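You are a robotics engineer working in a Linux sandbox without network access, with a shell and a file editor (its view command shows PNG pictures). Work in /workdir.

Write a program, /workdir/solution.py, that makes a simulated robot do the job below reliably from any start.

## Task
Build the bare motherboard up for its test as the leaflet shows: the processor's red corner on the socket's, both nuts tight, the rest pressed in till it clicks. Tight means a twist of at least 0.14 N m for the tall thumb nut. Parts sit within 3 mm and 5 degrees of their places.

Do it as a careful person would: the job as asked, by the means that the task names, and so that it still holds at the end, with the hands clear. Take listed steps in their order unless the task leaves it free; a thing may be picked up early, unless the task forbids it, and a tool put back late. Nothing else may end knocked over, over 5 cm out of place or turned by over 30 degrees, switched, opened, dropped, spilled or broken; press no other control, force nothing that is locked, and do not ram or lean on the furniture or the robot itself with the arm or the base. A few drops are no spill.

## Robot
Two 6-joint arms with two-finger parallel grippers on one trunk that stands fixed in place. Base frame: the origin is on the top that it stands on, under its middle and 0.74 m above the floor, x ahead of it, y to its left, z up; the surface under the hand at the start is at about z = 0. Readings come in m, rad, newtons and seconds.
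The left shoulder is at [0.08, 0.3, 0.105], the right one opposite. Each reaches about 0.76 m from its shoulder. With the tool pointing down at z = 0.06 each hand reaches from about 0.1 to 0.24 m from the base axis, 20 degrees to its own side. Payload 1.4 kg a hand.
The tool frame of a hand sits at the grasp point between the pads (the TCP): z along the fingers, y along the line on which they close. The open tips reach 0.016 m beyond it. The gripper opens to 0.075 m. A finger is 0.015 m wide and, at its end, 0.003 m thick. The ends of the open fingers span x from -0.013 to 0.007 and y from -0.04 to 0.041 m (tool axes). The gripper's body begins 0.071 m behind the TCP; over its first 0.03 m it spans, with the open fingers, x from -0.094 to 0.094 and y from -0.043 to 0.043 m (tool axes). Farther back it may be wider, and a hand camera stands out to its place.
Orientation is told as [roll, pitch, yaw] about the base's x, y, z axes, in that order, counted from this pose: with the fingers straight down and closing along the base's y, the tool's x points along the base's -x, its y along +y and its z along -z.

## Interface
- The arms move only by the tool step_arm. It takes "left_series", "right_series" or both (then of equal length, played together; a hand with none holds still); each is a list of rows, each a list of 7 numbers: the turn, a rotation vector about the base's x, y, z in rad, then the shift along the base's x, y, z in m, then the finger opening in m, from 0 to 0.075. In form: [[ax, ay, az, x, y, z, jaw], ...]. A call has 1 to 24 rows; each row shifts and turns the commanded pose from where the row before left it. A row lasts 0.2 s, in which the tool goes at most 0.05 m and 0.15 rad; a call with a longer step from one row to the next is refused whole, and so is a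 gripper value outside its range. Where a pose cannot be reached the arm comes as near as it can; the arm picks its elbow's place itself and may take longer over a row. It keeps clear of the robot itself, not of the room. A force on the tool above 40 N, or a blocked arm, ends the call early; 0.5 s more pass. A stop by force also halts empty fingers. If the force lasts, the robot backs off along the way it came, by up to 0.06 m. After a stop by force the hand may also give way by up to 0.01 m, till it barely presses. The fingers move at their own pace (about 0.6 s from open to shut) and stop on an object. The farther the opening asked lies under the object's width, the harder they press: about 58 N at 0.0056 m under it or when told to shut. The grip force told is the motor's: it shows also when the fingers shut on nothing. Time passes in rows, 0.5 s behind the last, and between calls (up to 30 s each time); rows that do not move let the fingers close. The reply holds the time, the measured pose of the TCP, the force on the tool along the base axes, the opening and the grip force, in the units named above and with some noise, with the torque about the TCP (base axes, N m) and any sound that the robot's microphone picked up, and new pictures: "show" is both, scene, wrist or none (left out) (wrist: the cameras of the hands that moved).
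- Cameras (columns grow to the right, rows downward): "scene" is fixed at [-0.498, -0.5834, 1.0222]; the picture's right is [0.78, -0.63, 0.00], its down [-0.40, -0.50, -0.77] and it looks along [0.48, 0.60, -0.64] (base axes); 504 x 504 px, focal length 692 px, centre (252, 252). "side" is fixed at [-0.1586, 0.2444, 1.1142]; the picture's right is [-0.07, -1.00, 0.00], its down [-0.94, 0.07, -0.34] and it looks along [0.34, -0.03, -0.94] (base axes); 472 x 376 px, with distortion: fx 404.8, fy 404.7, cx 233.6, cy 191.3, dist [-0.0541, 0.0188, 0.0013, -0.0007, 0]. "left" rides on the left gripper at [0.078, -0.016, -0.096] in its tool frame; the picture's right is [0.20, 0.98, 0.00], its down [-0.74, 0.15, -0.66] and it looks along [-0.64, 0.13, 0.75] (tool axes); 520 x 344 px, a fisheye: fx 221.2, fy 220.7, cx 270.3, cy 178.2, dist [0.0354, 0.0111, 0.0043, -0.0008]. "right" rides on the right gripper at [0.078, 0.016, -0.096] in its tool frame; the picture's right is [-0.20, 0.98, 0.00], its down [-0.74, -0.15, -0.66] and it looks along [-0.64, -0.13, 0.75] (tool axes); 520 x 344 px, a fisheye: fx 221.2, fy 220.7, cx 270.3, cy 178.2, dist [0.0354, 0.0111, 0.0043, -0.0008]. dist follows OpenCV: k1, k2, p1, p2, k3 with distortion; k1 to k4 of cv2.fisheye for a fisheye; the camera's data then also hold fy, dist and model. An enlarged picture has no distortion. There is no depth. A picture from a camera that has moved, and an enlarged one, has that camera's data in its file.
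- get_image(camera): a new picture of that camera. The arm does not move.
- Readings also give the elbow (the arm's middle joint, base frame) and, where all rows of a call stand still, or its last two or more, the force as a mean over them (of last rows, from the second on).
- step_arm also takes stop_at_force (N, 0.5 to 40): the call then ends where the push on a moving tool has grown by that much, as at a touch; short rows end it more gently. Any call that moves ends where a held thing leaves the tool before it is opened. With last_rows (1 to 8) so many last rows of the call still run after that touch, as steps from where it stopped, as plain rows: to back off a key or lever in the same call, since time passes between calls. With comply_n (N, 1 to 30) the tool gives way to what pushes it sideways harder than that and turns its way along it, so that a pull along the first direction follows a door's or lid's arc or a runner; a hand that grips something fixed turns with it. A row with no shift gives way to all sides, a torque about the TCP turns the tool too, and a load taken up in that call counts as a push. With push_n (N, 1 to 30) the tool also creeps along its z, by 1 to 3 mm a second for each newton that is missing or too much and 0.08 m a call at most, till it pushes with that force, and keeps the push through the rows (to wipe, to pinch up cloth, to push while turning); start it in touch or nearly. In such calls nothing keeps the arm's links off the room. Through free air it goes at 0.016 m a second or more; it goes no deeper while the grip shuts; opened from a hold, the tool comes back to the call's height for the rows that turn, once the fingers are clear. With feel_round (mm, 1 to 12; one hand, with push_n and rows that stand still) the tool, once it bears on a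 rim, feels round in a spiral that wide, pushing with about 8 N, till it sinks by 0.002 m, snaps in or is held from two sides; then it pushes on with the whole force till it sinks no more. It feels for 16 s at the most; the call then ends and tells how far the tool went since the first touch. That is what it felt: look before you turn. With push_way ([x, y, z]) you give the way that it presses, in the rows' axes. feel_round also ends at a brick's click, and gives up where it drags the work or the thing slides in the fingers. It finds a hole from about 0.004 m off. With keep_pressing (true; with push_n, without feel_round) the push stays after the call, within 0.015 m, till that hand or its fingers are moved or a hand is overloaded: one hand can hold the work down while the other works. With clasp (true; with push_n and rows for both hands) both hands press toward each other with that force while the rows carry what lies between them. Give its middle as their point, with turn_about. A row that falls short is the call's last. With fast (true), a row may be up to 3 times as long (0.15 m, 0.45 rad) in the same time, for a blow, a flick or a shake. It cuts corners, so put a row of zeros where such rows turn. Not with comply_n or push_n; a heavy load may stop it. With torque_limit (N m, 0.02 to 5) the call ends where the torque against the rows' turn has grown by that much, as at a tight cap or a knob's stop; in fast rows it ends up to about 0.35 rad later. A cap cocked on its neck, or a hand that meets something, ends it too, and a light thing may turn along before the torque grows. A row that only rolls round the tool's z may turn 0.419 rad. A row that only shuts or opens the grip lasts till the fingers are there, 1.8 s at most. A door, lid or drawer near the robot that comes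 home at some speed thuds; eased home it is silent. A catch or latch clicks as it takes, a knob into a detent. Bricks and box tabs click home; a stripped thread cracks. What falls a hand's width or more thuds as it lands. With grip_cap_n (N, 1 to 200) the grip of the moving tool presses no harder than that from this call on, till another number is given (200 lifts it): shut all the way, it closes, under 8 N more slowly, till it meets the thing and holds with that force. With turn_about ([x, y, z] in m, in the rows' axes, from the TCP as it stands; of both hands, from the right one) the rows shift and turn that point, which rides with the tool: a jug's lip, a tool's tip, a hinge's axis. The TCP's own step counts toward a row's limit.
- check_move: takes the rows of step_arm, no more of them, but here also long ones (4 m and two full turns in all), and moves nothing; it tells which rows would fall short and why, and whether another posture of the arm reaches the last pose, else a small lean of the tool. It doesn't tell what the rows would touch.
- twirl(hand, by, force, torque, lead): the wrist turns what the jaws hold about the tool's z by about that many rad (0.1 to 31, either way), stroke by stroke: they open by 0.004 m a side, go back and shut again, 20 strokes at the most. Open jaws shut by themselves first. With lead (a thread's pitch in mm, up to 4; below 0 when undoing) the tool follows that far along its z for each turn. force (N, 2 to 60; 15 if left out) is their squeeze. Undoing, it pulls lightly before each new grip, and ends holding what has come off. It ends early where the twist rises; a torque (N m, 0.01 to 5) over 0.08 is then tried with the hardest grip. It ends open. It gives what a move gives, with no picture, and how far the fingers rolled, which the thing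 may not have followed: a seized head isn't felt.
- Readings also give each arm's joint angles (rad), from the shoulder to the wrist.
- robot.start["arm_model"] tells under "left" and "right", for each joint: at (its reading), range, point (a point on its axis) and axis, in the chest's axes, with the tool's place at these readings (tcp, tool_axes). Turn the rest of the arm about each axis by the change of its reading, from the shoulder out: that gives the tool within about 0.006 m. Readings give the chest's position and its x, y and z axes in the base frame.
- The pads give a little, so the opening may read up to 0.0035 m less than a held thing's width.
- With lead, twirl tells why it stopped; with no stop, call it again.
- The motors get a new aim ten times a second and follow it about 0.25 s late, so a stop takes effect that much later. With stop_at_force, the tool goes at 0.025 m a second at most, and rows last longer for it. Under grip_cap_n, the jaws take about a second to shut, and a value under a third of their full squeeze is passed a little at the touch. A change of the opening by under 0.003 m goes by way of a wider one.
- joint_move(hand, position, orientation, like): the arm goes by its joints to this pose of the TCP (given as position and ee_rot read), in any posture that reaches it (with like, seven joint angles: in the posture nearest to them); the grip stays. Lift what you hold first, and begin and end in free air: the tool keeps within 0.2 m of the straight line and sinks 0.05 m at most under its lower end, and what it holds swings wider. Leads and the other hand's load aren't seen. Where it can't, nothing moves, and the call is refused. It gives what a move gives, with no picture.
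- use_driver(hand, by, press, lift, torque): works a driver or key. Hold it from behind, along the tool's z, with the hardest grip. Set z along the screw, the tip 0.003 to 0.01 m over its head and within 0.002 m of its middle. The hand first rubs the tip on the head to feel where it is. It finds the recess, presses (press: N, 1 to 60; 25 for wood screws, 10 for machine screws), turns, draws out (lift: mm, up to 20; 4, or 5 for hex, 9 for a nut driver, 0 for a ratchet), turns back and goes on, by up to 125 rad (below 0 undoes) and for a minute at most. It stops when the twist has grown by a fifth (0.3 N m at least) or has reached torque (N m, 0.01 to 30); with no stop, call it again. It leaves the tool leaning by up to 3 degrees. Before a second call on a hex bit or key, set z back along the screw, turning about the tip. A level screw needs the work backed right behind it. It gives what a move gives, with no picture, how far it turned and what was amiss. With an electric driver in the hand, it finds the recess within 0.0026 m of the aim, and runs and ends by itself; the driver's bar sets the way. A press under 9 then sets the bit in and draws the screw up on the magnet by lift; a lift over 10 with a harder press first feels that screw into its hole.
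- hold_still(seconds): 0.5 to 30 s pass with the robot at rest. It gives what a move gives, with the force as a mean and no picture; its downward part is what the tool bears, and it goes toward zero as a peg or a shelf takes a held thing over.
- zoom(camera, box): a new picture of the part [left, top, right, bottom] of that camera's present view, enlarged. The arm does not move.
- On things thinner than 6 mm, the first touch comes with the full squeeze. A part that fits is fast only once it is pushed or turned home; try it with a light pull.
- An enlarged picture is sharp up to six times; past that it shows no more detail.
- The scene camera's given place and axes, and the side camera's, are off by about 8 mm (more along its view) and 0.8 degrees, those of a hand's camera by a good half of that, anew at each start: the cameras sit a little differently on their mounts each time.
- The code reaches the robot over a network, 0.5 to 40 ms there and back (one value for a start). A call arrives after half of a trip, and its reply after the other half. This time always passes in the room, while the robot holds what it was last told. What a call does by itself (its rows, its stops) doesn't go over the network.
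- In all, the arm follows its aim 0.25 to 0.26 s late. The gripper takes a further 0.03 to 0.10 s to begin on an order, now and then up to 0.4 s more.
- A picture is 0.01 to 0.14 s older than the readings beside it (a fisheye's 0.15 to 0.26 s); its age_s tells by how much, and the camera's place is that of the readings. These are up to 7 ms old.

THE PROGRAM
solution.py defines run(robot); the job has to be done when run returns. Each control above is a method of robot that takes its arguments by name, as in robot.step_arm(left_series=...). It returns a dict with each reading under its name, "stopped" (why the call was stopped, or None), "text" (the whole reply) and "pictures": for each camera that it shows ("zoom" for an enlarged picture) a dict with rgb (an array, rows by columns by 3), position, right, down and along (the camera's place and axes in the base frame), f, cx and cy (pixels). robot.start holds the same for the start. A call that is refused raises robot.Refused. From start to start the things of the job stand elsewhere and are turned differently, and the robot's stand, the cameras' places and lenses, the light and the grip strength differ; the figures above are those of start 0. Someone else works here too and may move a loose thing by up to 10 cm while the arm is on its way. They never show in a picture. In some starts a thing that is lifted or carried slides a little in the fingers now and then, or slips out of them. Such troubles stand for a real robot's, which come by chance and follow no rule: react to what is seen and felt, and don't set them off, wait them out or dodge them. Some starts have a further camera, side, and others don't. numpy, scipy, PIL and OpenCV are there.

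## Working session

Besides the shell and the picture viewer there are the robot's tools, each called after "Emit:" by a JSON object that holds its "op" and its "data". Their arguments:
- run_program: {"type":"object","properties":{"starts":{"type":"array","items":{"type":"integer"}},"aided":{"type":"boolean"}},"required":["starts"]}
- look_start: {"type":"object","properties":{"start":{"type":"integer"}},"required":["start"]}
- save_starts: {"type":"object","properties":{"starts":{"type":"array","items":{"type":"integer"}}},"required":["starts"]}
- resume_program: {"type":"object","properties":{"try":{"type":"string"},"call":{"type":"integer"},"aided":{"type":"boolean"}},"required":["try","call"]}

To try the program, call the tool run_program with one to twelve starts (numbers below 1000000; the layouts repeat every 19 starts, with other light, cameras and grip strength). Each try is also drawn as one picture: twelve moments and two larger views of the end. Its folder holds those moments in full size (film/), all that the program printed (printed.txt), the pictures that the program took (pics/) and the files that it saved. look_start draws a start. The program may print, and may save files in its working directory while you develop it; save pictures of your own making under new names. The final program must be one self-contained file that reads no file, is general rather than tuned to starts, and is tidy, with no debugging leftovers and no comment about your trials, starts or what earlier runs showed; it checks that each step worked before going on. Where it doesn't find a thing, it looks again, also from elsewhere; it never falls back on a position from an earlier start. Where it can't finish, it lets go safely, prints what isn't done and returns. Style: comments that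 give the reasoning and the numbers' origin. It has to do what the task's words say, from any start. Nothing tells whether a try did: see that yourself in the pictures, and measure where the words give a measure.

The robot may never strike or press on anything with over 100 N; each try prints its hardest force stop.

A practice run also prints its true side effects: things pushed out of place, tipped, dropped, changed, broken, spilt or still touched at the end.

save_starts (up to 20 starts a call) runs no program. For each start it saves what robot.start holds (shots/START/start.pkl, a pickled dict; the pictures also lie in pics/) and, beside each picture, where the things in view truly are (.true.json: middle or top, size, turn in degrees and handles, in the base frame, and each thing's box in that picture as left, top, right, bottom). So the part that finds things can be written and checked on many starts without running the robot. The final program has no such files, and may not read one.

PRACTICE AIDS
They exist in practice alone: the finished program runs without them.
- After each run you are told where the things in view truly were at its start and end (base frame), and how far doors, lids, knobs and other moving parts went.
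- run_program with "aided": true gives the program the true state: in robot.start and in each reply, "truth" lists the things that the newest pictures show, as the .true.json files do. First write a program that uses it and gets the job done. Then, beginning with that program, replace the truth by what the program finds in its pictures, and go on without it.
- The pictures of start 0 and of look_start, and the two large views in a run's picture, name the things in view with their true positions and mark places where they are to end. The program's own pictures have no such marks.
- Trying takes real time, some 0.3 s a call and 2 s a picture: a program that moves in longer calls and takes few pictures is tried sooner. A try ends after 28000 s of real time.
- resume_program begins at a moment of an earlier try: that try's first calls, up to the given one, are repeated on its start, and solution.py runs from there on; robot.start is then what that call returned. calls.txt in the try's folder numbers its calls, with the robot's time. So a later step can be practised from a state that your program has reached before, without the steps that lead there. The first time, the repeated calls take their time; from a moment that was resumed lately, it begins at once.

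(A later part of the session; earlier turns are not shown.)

```bash
cd /workdir && cat dev/data.py dev/collect.py dev/pcal.py dev/collect3.py
```

```text
import sys,pickle; sys.path.insert(0,'/workdir/src'); sys.path.insert(0,'/workdir/dev')
from b_kinematics import *
from mont import mont
np.set_printoptions(precision=4,suppress=True,linewidth=170)
def load(s,run='004'): return pickle.load(open(f'/workdir/runs/{run}_start{s}/log.pkl','rb'))
def start(s): return pickle.load(open(f'/workdir/shots/{s}/start.pkl','rb'))
def campose(p):
    R=np.array([p['right'],p['down'],p['along']]).T; u,_,v=np.linalg.svd(R)
    return pose(p['position'],u@v)
import sys,os,pickle,time; sys.path.insert(0,'/workdir/src')
from b_kinematics import *
def campose(p): return pose(p['position'],np.array([p['right'],p['down'],p['along']]).T)
def fish(p,pc):
    r=np.hypot(pc[...,0],pc[...,1]); th=np.arctan2(r,pc[...,2]); k=p['dist']
    td=th*(1+k[0]*th**2+k[1]*th**4+k[2]*th**6+k[3]*th**8)
    return np.stack([p['cx']+p['f']*td*pc[...,0]/r,p['cy']+p['fy']*td*pc[...,1]/r],-1)
class C:
    def __init__(s,robot):
        s.robot=robot; s.r=robot.start
        st=int(os.getcwd().split('start')[-1].split('_')[0]); s.st=st
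        s.L={k:Linkage(s.r['arm_model'][k],np.array(s.r['chest position'])) for k in('left','right')}
        s.lens={k:s.r['pictures'][k] for k in s.r['pictures']}
        s.eye={k:inv(read_pose(s.r,k))@campose(s.lens[k]) for k in s.L}
        s.log=[]; s.jaw={'left':.075,'right':.075}
    def q(s,k): return s.L[k].posture(read_pose(s.r,k))[0]
    def go(s,k,q1):
        L=s.L[k]; q0=s.q(k)
        for n in range(1,60):
            T=L.tool(q0+(q1-q0)*np.linspace(0,1,n+1)[:,None]); st=step_between(T[:-1],T[1:])
            if norm(st[:,:3]).max()<.14 and norm(st[:,3:]).max()<.04: break
        rows=[list(map(float,x))+[s.jaw[k]] for x in st]+[[0]*6+[s.jaw[k]]]*2
        for i in range(0,len(rows),24):
            s.r=s.robot.step_arm(**{k+'_series':rows[i:i+24]})
            if s.r['stopped'] or 'reach' in s.r['text']: print('!!',s.r['stopped'],[l for l in s.r['text'].split('\n') if 'reach' in l])
        s.dq=q1-q0; s.q1=q1
    def snap(s,k,target,radius,tag,full=False):
        cam=read_pose(s.r,k)@s.eye[k]; pc=apply(inv(cam),target); uv=fish(s.lens[k],pc)
        h=221*np.arctan(radius/norm(pc))
        box=[max(0,uv[0]-h),max(0,uv[1]-h),min(520,uv[0]+h),min(344,uv[1]+h)]
        p=s.robot.zoom(camera=k,box=[int(round(b)) for b in box])['pictures']['zoom']
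        e=dict(side=k,tag=tag,zoom=p,reading={a:b for a,b in s.r.items() if a not in('pictures','truth')},dq=s.dq,q1=s.q1,target=target)
        if full: e['full']=s.robot.get_image(camera=k)['pictures'][k]
        s.log.append(e)
    def ext(s,cam,target,radius,tag):
        p=s.lens[cam]; pc=apply(inv(campose(p)),target); uv=np.array([p['cx'],p['cy']])+p['f']*pc[:2]/pc[2]; h=p['f']*radius/pc[2]
        H,W=p['rgb'].shape[:2]
        box=[max(0,uv[0]-h),max(0,uv[1]-h),min(W,uv[0]+h),min(H,uv[1]+h)]
        if box[2]-box[0]<20 or box[3]-box[1]<20: return
        z=s.robot.zoom(camera=cam,box=[int(round(b)) for b in box])['pictures']['zoom']
        s.log.append(dict(side=cam,tag=tag,zoom=z,reading={a:b for a,b in s.r.items() if a not in('pictures','truth')}))
    def save(s): pickle.dump(s.log,open('log.pkl','wb'))
def candidates(c,k,target,B,rng,dist,zmin=.095,ymin=-9,n=30000):
    L=c.L[k]
    R=rot(Z*rng.uniform(-np.pi,np.pi,(n,1)))@rot(np.c_[rng.uniform(-.5,.5,n),rng.uniform(-.6,.5,n),np.zeros(n)])@np.diag([-1.,1,-1])
    ray=unit(np.c_[rng.uniform(-.3,.3,n),rng.uniform(-.6,-.3,n),np.ones(n)])*rng.uniform(*dist,(n,1))
    loc=apply(c.eye[k],ray)
    T=pose(target-np.einsum('nij,nj->ni',R,loc),R)
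    q,room=L.posture(T)
    pts=apply(T,np.array([[0,-.04,.016],[0,.04,.016],[.1,0,-.08],[-.094,.043,-.07],[-.094,-.043,-.07],[-.044,0,-.166],[-.044,0,-.24]]))
    ok=(room>.08)&(pts[...,2].min(1)>zmin-.016)&((pts[...,0]+np.array([0,0,.02,0,0,.07,.05])-.35*pts[...,2]).max(1)<B[0]+.16)&(pts[...,1].min(1)>ymin)
    ok&=(norm((pts-L.foot)[...,:2]).min(1)>.13)&(norm(pts[...,:2]).min(1)>.12)&(q[:,2]<2.2)
    return q[ok],T[ok]
def run(robot):
    c=C(robot); rng=np.random.default_rng(c.st)
    truth=robot.start['truth']
    cpu=[t for t in truth if t['name']=='test processor'][0]['centre']; B=np.array([cpu[0]+.115,cpu[1]+.178,.025])
    t0=time.time()
    c.r=robot.step_arm(right_series=[[0,0,0,0,0,.02,.075]]*2+[[0,-.1,0,0,0,.04,.075]]*2,left_series=[[0,0,0,0,0,.008,.075]]*4)
    print('lift',time.time()-t0); t0=time.time()
    park=np.array([0,-.35,1.5,1.5,0,0])
    c.go('right',park); print('park',time.time()-t0,c.r['time_s']); t0=time.time()
    c.r=robot.hold_still(seconds=1); print('hold',time.time()-t0)
    cloth_y={0:-.215,12:-.367,16:-.515}.get(c.st,-.415)
    def tour(k,qs):
        qs=list(qs); out=[]; cur=c.q(k)
        while qs:
            i=np.argmin([np.abs(q-cur).max() for q in qs]); cur=qs.pop(i); out.append(cur)
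        return out
    def safe_go(k,q):
        L=c.L[k]; q0=c.q(k); T=L.tool(q0+(q-q0)*np.linspace(0,1,20)[:,None])
        if T[:,2,3].min()<.09 or abs(q0[0]-q[0])>.5:
            mid=(q0+q)/2; mid[1]=min(mid[1]-.25,.3); mid[2]=1.3; mid[3]=1.4; c.go(k,mid)
        c.go(k,q)
    for k in ('left','right'):
        ymin=cloth_y+.19
        if k=='left' and c.st in (0,1,2) or k=='right' and c.st==16:
            q,T=candidates(c,k,B,B,rng,(.2,.33),ymin=ymin)
            for qq in tour(k,q[:20]):
                safe_go(k,qq); c.snap(k,B,.115,'board',full=True)
        if k=='left' and c.st in (3,12):
            for off in ([.03,-.04],[-.06,-.09],[-.06,0.02],[-.06,.09],[-.01,.075],[.06,.085],[.07,-.04]):
                tg=B+[*off,0]; q,T=candidates(c,k,tg,B,rng,(.15,.19),zmin=.08,ymin=ymin)
                for qq in tour(k,q[:3]):
                    safe_go(k,qq); c.snap(k,tg,.055,'boardpart')
        todo=[t for t in truth if 'size' in t and 'motherboard' not in t['name'] and ((t['centre'][1]>-.04)==(k=='left'))]
        todo.sort(key=lambda t:abs(np.arctan2(t['centre'][1]-c.L[k].foot[1],t['centre'][0]-.06)+(2 if k=='left' else -2)))
        for t in todo:
            tg=np.array(t['centre']); q,T=candidates(c,k,tg,B,rng,(.16,.22),ymin=ymin)
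            if len(q)<3: print('none for',t['name']); continue
            d=unit(apply(T,c.eye[k][:3,3])-tg); pick=[int(np.argmax(d[:,2]))]
            for _ in range(2): pick.append(int(np.argmin((d@d[pick].T).max(1))))
            for qq in tour(k,q[pick]):
                safe_go(k,qq); c.snap(k,tg,max(t['size'])/2*.8+.018,t['name'])
        qq=c.q(k); c.go(k,np.r_[qq[0],park[1:]]); c.go(k,park)
    c.save()
from data import *
from h_edges import *
import json,glob
class Par(dict):
    def __call__(s,n,v): return s.setdefault(n,float(v))
def draw(v,m,F,scale=1,gamma=.6,im=None,col=(255,0,255)):
    if im is None: im=cv2.resize(((v.rgb/255)**gamma*255).astype(np.uint8),None,fx=scale,fy=scale,interpolation=cv2.INTER_CUBIC)
    for u in v.edges_of(m,F,1500)[1]:
        u=np.round((u+.5)*scale-.5).astype(int); im[u[1]:u[1]+1+(scale>1),u[0]:u[0]+1+(scale>1)]=col
    return im
def crop(v,m,F,size=400,gamma=.6,pad=12,over=True):
    uv=v.pixels(apply(F,m.corners)); c=(uv.min(0)+uv.max(0))/2; h=min((uv.max(0)-uv.min(0)).max()/2+pad,330); s=size/(2*h)
    A=np.array([[s,0,-(c[0]-h)*s],[0,s,-(c[1]-h)*s]]); im=cv2.warpAffine(((v.rgb/255)**gamma*255).astype(np.uint8),A,(size,size),flags=cv2.INTER_CUBIC)
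    if over:
      for u in v.edges_of(m,F,500)[1]:
        u=np.round(u*s+A[:,2]-.5).astype(int)
        if u.min()>=0: im[u[1]:u[1]+2,u[0]:u[0]+2]=(255,0,255)
    return im
def bary(m):
    out=np.zeros((len(m.edge_points),len(m.corners))); o=0
    for k,s in enumerate(m.solids):
        ii=np.flatnonzero(m.edge_solids==k); d=s.corners[None]-m.edge_points[ii,None]; t=dot(d,m.edge_ways[ii,None]); off=norm(d-t[...,None]*m.edge_ways[ii,None])
        a=np.where(t<0,off,9).argmin(1); b=np.where(t>0,off,9).argmin(1); r=np.arange(len(ii)); f=-t[r,a]/(t[r,b]-t[r,a])
        out[ii,o+a]=1-f; out[ii,o+b]=f; o+=len(s.corners)
    return out
def pcal(make,p,items,spacing=.6,rounds=(12,8,6,4,4,3,3),prior=2.,most=700,doubt=None,minq=.3):
    """items: [view, frame, (args)]; frames are refitted"""
    doubt=spread(.02,.002) if doubt is None else doubt
    keys=sorted({tuple(it[2:]) for it in items}); [make(p,*k) for k in keys]; names=list(p); p0=np.array([p[n] for n in names]); F0=[it[1] for it in items]
    for R in rounds:
        H=np.zeros((len(names),)*2); b=np.zeros(len(names)); qs=[]
        for key in keys:
            m=Shape(make(p,*key),spacing); W=bary(m); D=[]
            for n in names:
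                p2=Par(p); p2[n]+=.01; D.append(W@(np.concatenate([s.corners for s in make(p2,*key)])-m.corners)/.01)
            D=np.stack(D,-1)
            for it,f0 in zip(items,F0):
                if tuple(it[2:])!=key: continue
                v=it[0]; it[1],_,q=fit_edges(v,m,it[1],doubt*.1,tries=0,most=most); F=it[1]; qs.append(q)
                idx,uv,nrm,J=v.edges_of(m,F,most)
                if len(idx)<20 or (q<minq and R<6): continue
                off,st=v.steps_near(uv,nrm,R); tg,w=nearest_steps(off,st,np.zeros(len(off)),R/2.5)
                A=np.einsum('ni,nip->np',J[:,3:]@F[:3,:3],D[idx]); Pi=np.linalg.inv(doubt)
                Hp=np.linalg.inv((J.T*w)@J+Pi); C=(A.T*w)@J
                H+=(A.T*w)@A-C@Hp@C.T; b+=(A.T*w)@tg-C@Hp@((J.T*w)@tg-Pi@step_between(f0,F))
        x=np.array([p[n] for n in names]); H+=np.eye(len(x))/prior**2*4; x=x+np.linalg.solve(H,b-(x-p0)/prior**2*4)
        for n,v in zip(names,x): p[n]=v
    sd=np.sqrt(np.diag(np.linalg.inv(H))); print('quality',np.round(np.percentile(qs,[0,25,50,100]),2),len(qs))
    print(' '.join(f"{n}={p[n]:.2f}{'?' if s>.3 else ''}" for n,s in zip(names,sd)))
    return p
BY={0:.275,9:.275,10:.275,4:.175,14:.175,15:.175,12:.125,17:.125,11:-.025,13:-.025,16:-.025,7:-.075}
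def board_at(s): return np.array([.28 if s%19==7 else .33,BY.get(s%19,.075),0])
def truth(s):
    th={}
    for f in glob.glob(f'/workdir/shots/{s%19}/pics/*.true.json'):
        for t in json.load(open(f))['things']: th[(t['name'],tuple(t['centre']))]=dict(t,at=np.array(t['centre'])-board_at(s))
    return list(th.values())
def all_views(maxq=2):
    out=[]
    for run,ss in (('004',(0,1,2,3,12,16)),('005',(9,13))):
        P=pickle.load(open(f'/workdir/dev/poses{run}.pkl','rb'))
        for s in ss:
            for i,e in enumerate(load(s,run)):
                if P[s,i][1]<=maxq: out.append((s,i,e,P[s,i][0],P[s,i][1]))
    return out
from collect import *
def run(robot):
    c=C(robot); rng=np.random.default_rng(c.st); st=c.st; pics=[]
    down=np.diag([-1.,1,-1])
    if st%19==7:
        k='left'; L=c.L[k]; log=[]
        cmd=pose([.4,.3,.12],down)*1; cmd=read_pose(c.r,k)
        def send(qs,tag):
            nonlocal cmd
            T=np.concatenate([[cmd],L.tool(np.array(qs))]); rows=[list(map(float,x))+[.03] for x in step_between(T[:-1],T[1:])]
            c.r=robot.step_arm(left_series=rows); cmd=T[-1]
            log.append(dict(tag=tag,cmd=qs[-1],q=c.q(k),j=c.r['left_joint angles'],f=c.r['left_force'],t=c.r['left_torque'],time=c.r['time_s']))
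        q=c.q(k)
        for p,yaw in (([.3,.33,.09],0),([.42,.1,.1],-1.)):
            q1=L.posture(pose(p,rot(Z*yaw)@down))[0]; send(list(q+(q1-q)*np.linspace(0,1,14)[1:,None]),'go'); q=q1; send([q],'still'); send([q]*3,'still')
            for i in range(45):
                q=q1+(q-q1)*.85+rng.normal(size=6)*rng.choice([.003,.008,.015]); send([q],'step')
            for i in range(16):
                q=q+np.array([1,-1,1,-1,1,1])*.002*(1 if i<8 else -1); send([q],'ramp')
            for i in range(8):
                s=rng.choice([-1,1],6); q=q1; send([q+s*.02]*2,'off'); send([q+s*.016*a for a in (-1,.85,-.7,.6,-.5,.4,-.3,0)],'dither')
        pickle.dump(log,open('log.pkl','wb')); return
    def do(rows,**kw):
        c.r=robot.step_arm(right_series=rows,**kw); pics.append(robot.zoom(camera='right',box=[120,30,400,310])['pictures']['zoom']['rgb'])
    o=.075
    if st==4:
        do([[0,0,0,0,0,.06,o]],fast=True); do([[0,-.25,0,0,0,.07,o]],fast=True)
    if st==23:
        do([[0,0,0,0,0,.01,o]]*4); do([[0,0,.12,0,0,0,o]]*5+[[0,0,-.12,0,0,0,o]]*10+[[0,0,.12,0,0,0,o]]*5,turn_about=[0,-.04,0]); do([[0,-.1,0,0,0,.04,o]]*2)
    if st==42:
        do([[0,0,0,0,0,.01,o]]*4); do([[0,0,0,0,-.009,0,j] for j in (.056,.038,.02,.004,.004)]); do([[0,-.1,0,0,0,.04,.004]]*2)
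    if st in (14,15,61):
        do([[0,0,0,0,0,.01,o]]*4); do([[0,-.05,0,0,0,.02,o]]*4)
    if st in (33,80):
        do([[0,-.03,0,.01,0,.005,o]]*4); do([[0,-.05,0,0,0,.025,o]]*4)
    pickle.dump(pics,open('log.pkl','wb'))
```

```bash
cd /workdir && cat dev/cal_parts.py dev/cal_finger.py dev/fit0.py; python3 dev/show_truth.py | head -60
```

```text
from pcal import *
def fins(n,length,width,t,z0,z1,col):
    return sum((block(0,y,length,t,z0,z1,col) for y in np.linspace(-(width-t)/2,(width-t)/2,n)),[])
def rounded(l,w,r):
    a=np.linspace(0,np.pi/2,4); return [(sx*(l/2-r+r*np.cos(t)),sy*(w/2-r+r*np.sin(t))) for sx in(1,-1) for sy in(1,-1) for t in a]
M={}
M['test processor']=lambda p:block(0,0,38,38,0,p('t',2),'green')+block(0,0,p('lid',30),p('lid',30),p('t',2),6,'metal')+prism([(-p('c',14),p('c',14)),(-p('c',14),p('d',6)),(-p('d',6),p('c',14))],6,6.1,'red')
def frame(p):
    w=p('win',31); l=p('l',52); b=p('b',104); k=p('k',46); z=p('z',6); z0=p('z0',0); S=[]
    for s in (1,-1):
        S+=box(-l/2,l/2,s*k/2,s*b/2,z0,9,'red')+box(s*k/2,s*l/2,-k/2,k/2,z0,9,'red')+rod(0,s*p('hy',44),p('hd',5),8.9,9.05,'black')
    return S+rim(0,0,k,k,(k-w)/2,z,9,'red')
M['socket frame']=frame
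M['heat sink cooler']=lambda p:block(0,0,30,30,0,p('e0',5),'metal')+block(0,0,p('ew',16),p('el',104),p('e0',5),p('e1',8),'metal')+block(0,0,p('bx',50),p('by',50),p('b0',7.5),p('b1',11),'metal')+fins(16,p('bx',50),p('fy',50),p('t',1.4),p('b1',11),p('f1',28),'metal')+rim(0,0,p('r',54),p('r',54),p('wall',1.8),p('r0',25),32,'black')+rod(0,44,p('hd',5),6,p('e1',8)+.05,'black')+rod(0,-44,p('hd',5),6,p('e1',8)+.05,'black')
M['tall thumb nut']=lambda p:rod(0,0,p('d',9),p('z0',0),p('z1',27),'gold')+rod(0,0,p('D',18),p('z1',27),37,'gold')+rod(0,0,p('h',4.4),36,37.05,'black')
M['clip-on fan']=lambda p:prism(rounded(p('w',50),p('w',50),p('r',4)),p('z0',0),15,'black')+rod(0,0,p('hub',14),14,p('hz',15.1),'white')
M['silver memory stick']=lambda p:block(0,0,1.6,133,0,8,'green')+block(0,0,p('t',6),p('l',133),p('z0',8),34,'metal')+box(-p('t',6)/2-.05,p('t',6)/2+.05,p('a',-60),p('b',-10),p('c',14),p('d',28),'red')+box(-p('mt',2.7),p('mt',2.7),p('e',-65),p('f',-47),33,34.05,'red')
M['square heat sink']=lambda p:block(0,0,p('w',32),p('l',32),p('z0',0),p('b',3),'gold')+fins(11,p('w',32),p('l',32),p('t',1.3),p('b',3),17,'gold')
M['long heat sink']=lambda p:block(0,0,p('w',14),p('l',56),p('z0',0),p('b',3),'purple')+fins(19,p('w',14),p('l',56),p('t',1.2),p('b',3),22,'purple')
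M['boot stick']=lambda p:block(0,0,p('a',4.5),p('b',12),0,p('z',12),'metal')+block(0,0,p('c',8),p('d',17),p('z',12),44,'gold',fillet=1.5)
M['start button plug']=lambda p:block(0,0,p('a',5),p('b',8),p('z0',0),p('z',14),'black')+block(0,0,p('c',15),p('c',15),p('z',14),p('z2',24),'white',fillet=.8)+rod(0,0,p('d',10),p('z2',24),26,'red')
M['buzzer']=lambda p:block(0,0,p('a',2.5),p('b',10),p('z0',0),p('z',14),'black')+rod(0,0,p('d',13),p('z',14),24,'black')+rod(0,0,p('dot',3),23,24.05,'metal')
M['graphics card']=lambda p:(block(0,0,p('tl',84),3,0,p('z0',8),'gold')+box(p('x0',-52),p('x1',80),-.8,.8,p('z0',8),p('z1',64),'red')+box(p('x1',80),p('x1',80)+1,p('by0',-8),p('by1',8),p('bz0',8),p('bz1',68),'metal')
   +box(p('sx0',-42),p('sx1',50),.8,p('sy',12),p('sz0',14),p('sz1',59.5),'black')+box(p('px0',62),p('x1',80),.8,p('py',7),p('pz0',24),p('pz1',52),'blue')
   +sum((block(p('c%d'%k,x),-1.3,p('cw',12),1,p('cz0',36),p('cz1',48),'black') for k,x in enumerate((-38,-18,26,46))),[]))
M['network card']=lambda p:(block(0,0,p('tl',21),3,0,p('z0',8),'gold')+box(p('x0',-30),p('x1',46),-.8,.8,p('z0',8),p('z1',52),'green')+box(p('x1',46),p('x1',46)+1,p('by0',-8),p('by1',8),p('bz0',8),p('bz1',56),'metal')
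   +box(p('ax0',-16),p('ax1',0),.8,p('ay',2.6),p('az0',24),p('az1',38),'black')+box(p('cx0',6),p('cx1',18),.8,p('cy',4.4),p('cz0',22),p('cz1',36),'black')+box(p('px0',28),p('x1',46),.8,p('py',7.4),p('pz0',20),p('pz1',36),'metal'))
M['start button plug']=lambda p:block(0,0,p('a',5),p('b',8),p('z0',0),p('z',12),'black')+block(0,0,p('c',15),p('c',15),p('z',12),p('z2',23),'white',fillet=1)+rod(0,0,p('d',10),p('z2',23),26,'red')
M['clip-on fan']=lambda p:prism(rounded(p('w',50),p('w',50),p('r',3)),p('z0',0),15,'black')+rod(0,0,p('hub',13),14,15.1,'white')+rod(0,0,p('ring',46),14,15.05,'black')
M['heat sink cooler']=lambda p:block(0,0,30,30,0,p('e0',4),'metal')+block(0,0,p('ew',16),p('el',104),p('e0',4),p('e1',7),'metal')+block(0,0,p('bx',50),p('by',50),p('e1',7),p('f1',28),'metal')+rim(0,0,p('r',53.6),p('r',53.6),1.4,p('r0',24),32,'black')+rod(0,44,p('hd',5),6,p('e1',7)+.05,'black')+rod(0,-44,p('hd',5),6,p('e1',7)+.05,'black')
def hyps(t):
    n=t['name']; y=(t['yaw']+90)*DEG; tl=t['tilt']*DEG
    if 'card' in n and t['tilt']>50: return [rot(Z*a)@rot(X*s*tl) for s in(1,-1) for a in np.arange(0,6.28,.2)],.08
    if t['tilt']==0: return [rot(Z*y)],.01
    if t['tilt']>45: return [rot(Z*a)@rot(ax*tl) for ax in (X,Y) for a in np.arange(0,6.28,.25)],.08
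    return [rot(np.array([np.cos(a),np.sin(a),0])*tl)@rot(Z*y) for a in np.arange(0,6.28,.52)],.05
if __name__=='__main__':
  A=all_views(2); ims=[]
  for n in M:
    if not any(a in n for a in sys.argv[1:]): continue
    p=Par(); m=Shape(M[n](p),.6); items=[]
    for s in sorted({a[0] for a in A}):
        for t in truth(s):
            if t['name']!=n: continue
            V=[View(e['zoom'],C,spread(.002,.0005)) for ss,i,e,C,q in A if ss==s and e['tag'] in(n,'holder') and norm(e['target'][:2]-t['centre'][:2])<(.05 if 'memory' in n else .01)]
            if not V: continue
            Rs,sd=hyps(t); c=[]
            for R in Rs:
                F=pose(t['at']-R@m.middle,R); D=carried(spread(sd,.001),-R@m.middle); F,_,q=measure(V[:4],m,F,D,60); c.append((q.mean(),F))
            q,F=max(c,key=lambda x:x[0]); items+=[[v,measure([v],m,F,spread(.01,.0005))[0]] for v in V]
    print(n); pcal(M[n],p,items,rounds=(6,5,4,4,3,3,3,3),doubt=spread(.02,.001)); m=Shape(M[n](p),.6)
    ims+=[crop(v,m,F,280) for v,F in [items[i] for i in np.linspace(0,len(items)-1,5).astype(int)]]
  mont(ims,'/tmp/m_%s.png'%sys.argv[1],5)
from pcal import *
def make(p,op):
    h=op/2; S=[]
    sec=[(16,p('b0',-5),6.5,p('i0',0),p('t0',2.2)),(p('z1',-4),p('b1',-19),p('f1',6.5),p('i1',0),p('t1',4.5)),(p('z2',-48),p('b2',-55),p('f2',6.5),p('i2',2.5),p('t2',21))]
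    for s in (1,-1):
        for a,b in zip(sec,sec[1:]):
            S.append(Solid([(x,s*(h+y),z) for z,x0,x1,y0,y1 in (a,b) for x in (x0,x1) for y in (y0,y1)],'black',fillet=.7))
    return S
def body(op): return Shape(box(-100,9,-70,70,-85,-46,'black'),50)
G=[]
for s in (7,26):
    d=start(7)
    for side in ('left','right'):
        lg=[e for e in load(s,'005') if e['side']==side]; E=inv(read_pose(lg[0]['reading'],side))@campose(lg[0]['zoom'])
        G.append([np.eye(4),[(View(e['zoom'],E,spread(1e-4,1e-5),[(body(0),np.eye(4))]),round(e['reading'][side+'_opening']*1e3)) for e in lg]])
p=Par(); make(p,0); names=list(p); p0=np.array([p[n] for n in names]); D0=carried(spread(.006,.005),-E[:3,3])
for g in G:
    v,op=g[1][0]; g[0],_,q=fit_edges(v,Shape(make(p,op),.5),np.eye(4),D0,300); print(q,step_between(np.eye(4),g[0])*1e3)
for R in (16,12,8,8,6,6,4,4,3,3,3):
    n=len(names); H=np.zeros((n+6*len(G),)*2); b=np.zeros(len(H)); qs=[]
    for op in (75,50,30,12,0):
        m=Shape(make(p,op),.5); W=bary(m); D=[]
        for nm in names:
            p2=Par(p); p2[nm]+=.01; D.append(W@(np.concatenate([s.corners for s in make(p2,op)])-m.corners)/.01)
        D=np.stack(D,-1)
        for k,(F,vs) in enumerate(G):
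            for v,o in vs:
                if o!=op: continue
                v.blockers=[(body(0),F)]
                idx,uv,nrm,J=v.edges_of(m,F,700); off,st=v.steps_near(uv,nrm,R); tg,w=nearest_steps(off,st,np.zeros(len(off)),R/2.5); qs.append(w.mean())
                A=np.zeros((len(idx),len(H))); A[:,:n]=np.einsum('ni,nip->np',J[:,3:]@F[:3,:3],D[idx]); A[:,n+6*k:n+6*k+6]=J; w=w*.1
                H+=(A.T*w)@A; b+=(A.T*w)@tg
    x=np.array([p[a] for a in names]); sd=np.array([.5 if a[0]=='f' else 4 for a in names]); H[:n,:n]+=np.diag(sd**-2.); b[:n]-=(x-p0)/sd**2
    for k,g in enumerate(G):
        sl=slice(n+6*k,n+6*k+6); Pi=np.linalg.inv(D0); H[sl,sl]+=Pi; b[sl]-=Pi@step_between(np.eye(4),g[0])
    d=np.linalg.solve(H,b)
    for a,v in zip(names,x+d[:n]): p[a]=v
    for k,g in enumerate(G): g[0]=nudged(g[0],d[n+6*k:n+6*k+6])
print({k:round(v,2) for k,v in p.items()},np.percentile(qs,[0,50,100]))
for g in G: print(step_between(np.eye(4),g[0])*1e3)
mont([draw(G[k][1][i][0],Shape(make(p,G[k][1][i][1]),.3),G[k][0]) for k,i in ((0,0),(0,1),(0,7),(3,0),(3,3),(2,5))],'/tmp/m.png',3)
from data import *
from c_shapes import *
class View:
    def __init__(s,p,C):
        s.rgb=p['rgb']; s.f=p['f']; s.c=np.array([p['cx']-.5,p['cy']-.5]); s.pose=C; s.size=np.array(s.rgb.shape[1::-1])
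    @property
    def tone(s): return cv2.GaussianBlur(np.log(s.rgb.astype(np.float32)+25),(0,0),.7)
    def pix(s,P):
        c=apply(inv(s.pose),P); return s.c+s.f*c[...,:2]/np.maximum(c[...,2:],1e-3)
def lines(v,m,F,n=500):
    eye=apply(inv(F),v.pose[:3,3]); idx,P,sil=m.facing_edges(eye)
    uv=v.pix(apply(F,P)); k=np.flatnonzero(((uv>3)&(uv<v.size-4)).all(1))[:2*n]; k=k[~m.hides(m.edge_points[idx[k]],eye)][:n]
    idx,P,sil,uv=idx[k],apply(F,P[k]),sil[k],uv[k]
    pl=np.cross(P-v.pose[:3,3],m.edge_ways[idx]@F[:3,:3].T); pl*=np.sign(dot(pl,m.edge_normals[idx].sum(1)@F[:3,:3].T)+1e-15)[:,None]
    pc=pl@v.pose[:3,:3]; sc=norm(pc[:,:2]); nrm=pc[:,:2]/sc[:,None]; depth=(P-v.pose[:3,3])@v.pose[:3,2]
    g=pl*(v.f/depth/sc)[:,None]
    return idx,uv,nrm,np.c_[np.cross(P-F[:3,3],g),g],sil
def peaks(tone,uv,nrm,R,K=4):
    s=np.arange(-R-1,R+2); t=nrm[:,::-1]*[1,-1]
    at=(uv[:,None]+nrm[:,None]*s[None,:,None]).astype(np.float32)
    a,b,c=[cv2.remap(tone,at+(k*t[:,None]).astype(np.float32),None,cv2.INTER_LINEAR,borderMode=cv2.BORDER_REPLICATE) for k in(-1.5,0,1.5)]
    pr=(a+b+c)/3; g=norm(pr[:,2:]-pr[:,:-2])/2; g=np.maximum(g-.5*norm(a-c)[:,1:-1]/3,0)
    l,m,r=g[:,:-2],g[:,1:-1],g[:,2:]; pk=np.where((m>l)&(m>=r),m,0); off=s[2:-2]+.5*(l-r)/np.minimum(l+r-2*m,-1e-6)
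    o=np.argsort(-pk,1)[:,:K]; st=np.take_along_axis(pk,o,1); return np.where(st>0,np.take_along_axis(off,o,1),0),st**2/(st**2+.05**2)
def assign(off,st,pred,sig):
    w=st*np.exp(-.5*((off-pred[...,None])/sig)**2); tot=w.sum(-1); return (w*off).sum(-1)/(tot+1e-9),tot/(tot+.15)
def fit(v,m,F,sd=(.03,.003),ranges=(16,8,4),n=500,starts=0,tone=None):
    tone=v.tone if tone is None else tone; F0=F; sd=np.repeat(sd,3) if len(sd)==2 else np.array(sd); Pi=np.diag(1/sd**2); rng=np.random.default_rng(0)
    for R in ranges:
        idx,uv,nrm,J,sil=lines(v,m,F,n)
        if len(idx)<10: return F,0
        off,st=peaks(tone,uv,nrm,R,4 if R<20 else 7); d0=step_between(F0,F)
        d=np.zeros((1,6)); sg=np.geomspace(R/2,max(R/8,.7),8)
        if starts and R==ranges[0]: d=np.r_[d,rng.normal(size=(starts,6))*sd]; sg=np.geomspace(R/5,max(R/16,.7),10)
        for sig in sg:
            tg,w=assign(off,st,d@J.T,sig); W=w/(sig**2*4)
            H=np.einsum('mn,ni,nj->mij',W,J,J,optimize=True)+Pi; d=np.linalg.solve(H,((W*tg)@J-Pi@d0)[...,None])[...,0]
        b=np.argmax(w.sum(1)); F=nudged(F,d[b])
    return F,w[b].mean()
def draw(v,m,F,scale=1,gamma=.6):
    im=cv2.resize(((v.rgb/255)**gamma*255).astype(np.uint8),None,fx=scale,fy=scale,interpolation=cv2.INTER_CUBIC)
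    for u in lines(v,m,F,3000)[1]:
        u=np.round((u+.5)*scale-.5).astype(int); im[u[1]:u[1]+2,u[0]:u[0]+1]=(255,0,255)
    return im
def calibrate(solids,items,spacing,groups=None,rounds=(8,6,4,4,4,4),n=900,fixed=(),prior=2.):
    """items: [view, frame]; adjusts bounding boxes of the solids (groups: lists of solid numbers scaled together)."""
    groups=groups or [[k] for k in range(len(solids))]; gid=np.zeros(len(solids),int)
    for g,ks in enumerate(groups): gid[ks]=g
    def bb(): return np.array([[np.concatenate([solids[k].corners for k in ks]).min(0),np.concatenate([solids[k].corners for k in ks]).max(0)] for ks in groups])
    B0=bb(); NP=len(groups)*6
    for R in rounds:
        m=Shape(solids,spacing); B=bb(); H=np.zeros((NP,NP)); b=np.zeros(NP); qs=[]
        for it in items:
            v=it[0]; tone=v.tone; it[1],q=fit(v,m,it[1],(.02,.003),(R,),n,tone=tone); F=it[1]; qs.append(q)
            idx,uv,nrm,J,sil=lines(v,m,F,n)
            if len(idx)<10: continue
            off,st=peaks(tone,uv,nrm,R); tg,w=assign(off,st,np.zeros(len(off)),R/2.5)
            g=gid[m.edge_solids[idx]]; fr=(m.edge_points[idx]-B[g,0])/(B[g,1]-B[g,0]); Jl=J[:,3:]@F[:3,:3]
            A=np.zeros((len(idx),NP)); rr=np.arange(len(idx))
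            for k in range(3): A[rr,g*6+2*k]=Jl[:,k]*(1-fr[:,k]); A[rr,g*6+2*k+1]=Jl[:,k]*fr[:,k]
            Hp=np.linalg.inv((J.T*w)@J+np.diag(1/np.repeat([.02,.003],3)**2)); C=(A.T*w)@J
            H+=(A.T*w)@A-C@Hp@C.T; b+=(A.T*w)@tg-C@Hp@((J.T*w)@tg)
        P=np.full(NP,1/(prior*MM)**2)
        for g,k in fixed: P[g*6+k]=1e16
        H+=np.diag(P); b-=P*(B-B0).transpose(0,2,1).ravel()
        for g in range(len(groups)):
            for k in range(3):
                if B0[g,1,k]-B0[g,0,k]<.35*MM: i=g*6+2*k; H[i:i+2,i:i+2]+=1e14*np.array([[1,-1],[-1,1]])
        d=np.linalg.solve(H,b).reshape(-1,3,2).transpose(0,2,1); B1=B+d; B1[:,1]=np.maximum(B1[:,1],B1[:,0]+.05*MM)
        for k,s in enumerate(solids):
            g=gid[k]; c=B1[g,0]+(s.corners-B[g,0])/(B[g,1]-B[g,0])*(B1[g,1]-B1[g,0]); solids[k]=Solid(c/MM,COLOURS[s.colour],s.fillet/MM,s.soft)
    sd=np.sqrt(np.diag(np.linalg.inv(H))).reshape(-1,6)/MM; print('quality',np.round(np.percentile(qs,[0,25,50,100]),2))
    for g,(lo,hi) in enumerate(bb()/MM):
        c=(lo+hi)/2; z=hi-lo
        print(f"{g} {COLOURS[solids[groups[g][0]].colour]}: c({c[0]:.2f},{c[1]:.2f}) s({z[0]:.2f},{z[1]:.2f}) z({lo[2]:.2f},{hi[2]:.2f})",''.join('?' if a>.4 else '.' for a in sd[g]))
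    return solids
def grouped(lst):
    S=[];G=[]
    for l in lst: G.append(list(range(len(S),len(S)+len(l)))); S+=l
    return S,G
['cpu', 'frm', 'cool', 'mem', 'boot'] (mm rel. to board centre; x,y,z,yaw,tilt)
0 B(330,275) cpu[-115 -178 27 -90 0] frm[-47 -268 23 -90 0] cool[30 -268 28 -90 0] mem[139 -245 31 -90 3] mem[97 -245 31 -90 3] boot[115 172 35 -90 0] 
1 B(330,75) cpu[-115 -178 27 -90 0] frm[-47 -268 23 -90 0] cool[30 -268 28 -90 0] mem[139 -245 31 -90 3] mem[97 -245 31 -90 3] boot[115 172 35 -90 0] 
2 B(330,75) cpu[-115 -178 27 -90 0] frm[-47 -268 23 -90 0] cool[30 -268 28 -90 0] mem[139 -245 31 -90 3] mem[97 -245 31 -90 3] boot[115 172 35 -90 0] 
3 B(330,75) cpu[-115 -178 27 -90 0] frm[-47 -268 23 -90 0] cool[-178 -273 19 109 10] mem[139 -245 31 -90 3] mem[97 -245 31 -90 3] boot[115 172 35 -90 0] 
4 B(330,175) cpu[-115 -178 27 -90 0] frm[-47 -268 23 -90 0] cool[-183 -308 16 -88 0] mem[139 -245 31 -90 3] mem[97 -245 31 -90 3] boot[115 172 35 -90 0] 
5 B(330,75) cpu[-115 -178 27 -90 0] frm[-47 -268 23 -90 0] cool[211 -300 16 -107 0] mem[139 -245 31 -90 3] mem[97 -245 31 -90 3] boot[115 172 35 -90 0] 
6 B(330,75) cpu[-115 -178 27 -90 0] frm[-47 -268 23 -90 0] cool[30 -268 28 -90 0] mem[139 -245 31 -90 3] mem[97 -245 31 -90 3] boot[115 172 35 -90 0] 
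7 B(280,-75) cpu[-115 -178 27 -90 0] frm[-47 -268 23 -90 0] cool[30 -268 28 -90 0] mem[139 -245 31 -90 3] mem[97 -245 31 -90 3] boot[115 172 35 -90 0] 
8 B(330,75) cpu[-115 -178 27 -90 0] frm[-47 -268 23 -90 0] cool[30 -268 28 -90 0] mem[139 -245 31 -90 3] mem[97 -245 31 -90 3] boot[115 172 35 -90 0] 
9 B(330,275) cpu[-115 -178 27 -90 0] frm[-47 -268 23 -90 0] cool[30 -268 28 -90 0] mem[139 -245 31 -90 3] mem[97 -245 31 -90 3] boot[115 172 35 -90 0] 
10 B(330,275) cpu[-115 -178 27 -90 0] frm[-47 -268 23 -90 0] cool[30 -268 28 -90 0] mem[139 -245 31 -90 3] mem[97 -245 31 -90 3] boot[115 172 35 -90 0] 
11 B(330,-25) cpu[-115 -178 27 -90 0] frm[-47 -268 23 -90 0] cool[30 -268 28 -90 0] mem[139 -245 31 -90 3] mem[97 -245 31 -90 3] boot[115 172 35 -90 0] 
12 B(330,125) cpu[-115 -178 27 -90 0] frm[-47 -268 23 -90 0] cool[30 -268 28 -90 0] mem[139 -245 31 -90 3] mem[97 -245 31 -90 3] boot[115 172 35 -90 0] 
13 B(330,-25) cpu[-115 -178 27 -90 0] frm[-47 -268 23 -90 0] cool[30 -268 28 -90 0] mem[139 -245 31 -90 3] mem[97 -245 31 -90 3] boot[115 172 35 -90 0] 
14 B(330,175) cpu[-115 -178 27 -90 0] frm[-47 -268 23 -90 0] cool[30 -268 28 -90 0] mem[139 -245 31 -90 3] mem[97 -245 31 -90 3] boot[115 172 35 -90 0] 
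15 B(330,175) cpu[-115 -178 27 -90 0] frm[-47 -268 23 -90 0] cool[-205 -283 16 -62 0] mem[139 -245 31 -90 3] mem[97 -245 31 -90 3] boot[115 172 35 -90 0] 
16 B(330,-25) cpu[-115 -178 27 -90 0] frm[-47 -268 23 -90 0] cool[30 -268 28 -90 0] mem[139 -245 31 -90 3] mem[97 -245 31 -90 3] boot[115 172 35 -90 0] 
17 B(330,125) cpu[-115 -178 27 -90 0] frm[-47 -268 23 -90 0] cool[30 -268 28 -90 0] mem[139 -245 31 -90 3] mem[97 -245 31 -90 3] boot[115 172 35 -90 0] 
18 B(330,75) cpu[-115 -178 27 -90 0] frm[-47 -268 23 -90 0] cool[30 -268 28 -90 0] mem[139 -245 31 -90 3] mem[97 -245 31 -90 3] boot[115 172 35 -90 0] 
['nut', 'fan', 'sq', 'lng'] (mm rel. to board centre; x,y,z,yaw,tilt)
0 B(330,275) nut[-191 -133 19 41 0] nut[-204 -183 19 -109 0] fan[-170 -305 15 94 17] sq[-6 387 9 48 0] lng[63 393 11 114 0] 
1 B(330,75) nut[-180 12 19 -119 0] nut[-170 -232 19 -167 0] fan[-173 -344 15 171 16] sq[-4 352 15 82 27] lng[-46 288 23 -17 0] 
2 B(330,75) nut[-174 -300 19 145 0] nut[-238 101 7 80 82] fan[-182 -179 14 -143 11] sq[-52 241 21 0 0] lng[-148 307 23 98 0] 
3 B(330,75) nut[-160 18 19 -115 0] nut[-165 -79 19 -145 0] fan[202 -264 8 -134 0] sq[-175 84 16 -4 90] lng[-175 146 18 171 15] 
4 B(330,175) nut[27 -367 19 -128 0] nut[-181 -99 19 -130 0] fan[-186 -189 14 144 11] sq[-164 325 17 -140 25] lng[-81 375 11 -165 0] 
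5 B(330,75) nut[147 -119 31 124 0] nut[44 -275 31 -161 0] fan[-177 -213 15 -50 12] sq[-136 30 21 -13 0] lng[-178 261 11 57 0] 
6 B(330,75) nut[30 -345 19 69 0] nut[-47 158 31 134 0] fan[-130 -312 20 -14 0] sq[-140 219 21 144 0] lng[145 106 23 74 0] 
7 B(280,-75) nut[-187 -86 19 119 0] nut[-132 -67 31 14 0] fan[110 -349 16 89 22] sq[-28 179 21 60 0] lng[-118 179 23 -143 0] 
8 B(330,75) nut[-9 -350 19 36 0] nut[-144 -7 31 -110 0] fan[-144 -355 16 162 15] sq[-190 219 9 104 0] lng[21 348 21 -97 21] 
9 B(330,275) nut[-150 -98 31 50 0] nut[-142 -247 31 -28 0] fan[-139 -319 20 -175 0] sq[-134 33 21 -168 0] lng[-22 364 17 94 14] 
10 B(330,275) nut[-171 -326 19 123 0] nut[-143 -106 31 32 0] fan[-196 -201 8 -133 0] sq[124 347 18 -129 28] lng[55 325 23 -51 0] 
11 B(330,-25) nut[157 -14 31 47 0] nut[63 -146 31 -40 0] fan[-173 -128 15 121 13] sq[193 251 9 38 0] lng[-169 253 11 -77 0] 
12 B(330,125) nut[-124 -346 19 88 0] nut[176 -301 19 131 0] fan[-186 -233 14 -114 11] sq[-153 358 15 124 27] lng[-181 223 17 7 14] 
13 B(330,-25) nut[-174 -22 19 88 0] nut[176 -294 19 174 0] fan[-184 -317 8 -172 0] sq[-169 293 15 177 27] lng[-187 122 11 -20 0] 
14 B(330,175) nut[-214 -203 19 18 0] nut[-153 -109 31 10 0] fan[-148 -304 20 -132 0] sq[-18 313 21 16 0] lng[-9 381 11 -88 0] 
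15 B(330,175) nut[59 -239 31 168 0] nut[-12 -152 31 -166 0] fan[-207 -163 8 37 0] sq[130 252 21 155 0] lng[-164 69 20 -166 21] 
16 B(330,-25) nut[150 117 31 -176 0] nut[-170 -54 19 95 0] fan[-120 -356 15 -109 15] sq[-146 -2 21 -67 0] lng[-134 103 23 -115 0] 
17 B(330,125) nut[-208 -195 19 -123 0] nut[123 -153 31 -162 0] fan[-181 -291 14 -104 12] sq[-51 202 21 25 0] lng[-193 168 11 77 0] 
18 B(330,75) nut[204 -298 19 106 0] nut[-195 61 19 1 0] fan[-200 -159 8 -90 0] sq[-144 331 21 -168 0] lng[-179 15 17 -9 14] 
['gfx', 'net', 'buz', 'btn'] (mm rel. to board centre; x,y,z,yaw,tilt)
0 B(330,275) gfx[-76 362 14 -90 91] net[-217 171 4 -22 90] buz[10 366 12 65 180] btn[-139 -3 25 15 0] 
1 B(330,75) gfx[137 41 18 89 90] net[120 334 14 -90 95] buz[68 -158 24 163 0] btn[-215 163 13 113 0] 
2 B(330,75) gfx[68 398 10 -120 90] net[135 69 17 -180 89] buz[-163 -57 12 41 0] btn[-70 332 25 94 0] 
3 B(330,75) gfx[-3 387 10 -54 90] net[148 19 16 90 90] buz[-90 258 24 -102 0] btn[40 239 25 171 0] 
4 B(330,175) gfx[-116 202 18 0 88] net[1 387 4 -65 90] buz[-144 66 24 85 0] btn[-78 305 25 -122 0] 
5 B(330,75) gfx[-82 222 18 30 90] net[-116 390 5 -135 90] buz[-78 160 24 11 0] btn[96 222 25 -1 0] 
6 B(330,75) gfx[66 370 18 90 86] net[-163 42 14 20 81] buz[-17 373 12 -179 0] btn[-144 -50 25 12 0] 
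7 B(280,-75) gfx[20 336 22 106 90] net[140 -81 16 -106 90] buz[-104 297 24 -159 0] btn[150 193 25 10 0] 
8 B(330,75) gfx[-12 212 23 -161 98] net[167 274 16 162 107] buz[-146 350 12 150 0] btn[-161 -70 13 131 0] 
9 B(330,275) gfx[-160 278 14 0 90] net[-183 165 5 -98 90] buz[-189 55 12 -18 0] btn[162 195 25 90 0] 
10 B(330,275) gfx[-133 428 10 -69 90] net[-173 270 13 -149 90] btn[-49 143 25 74 0] 
11 B(330,-25) gfx[12 378 12 -103 90] net[-127 377 5 -169 90] buz[19 -142 24 -2 0] btn[103 372 13 144 0] 
12 B(330,125) gfx[-26 355 19 90 78] net[118 297 36 -133 32] buz[77 213 18 -85 90] btn[-53 158 25 -136 0] 
13 B(330,-25) gfx[129 366 18 90 85] net[25 258 18 37 92] buz[-123 334 24 -127 0] btn[-61 161 25 -153 0] 
14 B(330,175) gfx[104 355 14 -90 93] net[-175 302 13 -162 90] buz[51 267 24 -23 0] btn[-16 214 25 81 0] 
15 B(330,175) gfx[-162 218 17 -12 104] net[124 75 20 142 99] buz[19 359 12 -40 0] btn[-176 329 13 166 0] 
16 B(330,-25) gfx[-165 294 18 180 62] net[81 343 32 121 0] buz[22 372 12 5 0] btn[161 24 25 170 0] 
17 B(330,125) gfx[-76 334 22 92 90] net[94 362 10 -72 73] buz[-149 -89 24 -98 0] btn[90 195 25 -76 0] 
18 B(330,75) gfx[101 369 12 -116 90] net[-107 371 11 -94 75] buz[-151 147 24 -95 0] btn[145 -91 25 -160 0] 
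```

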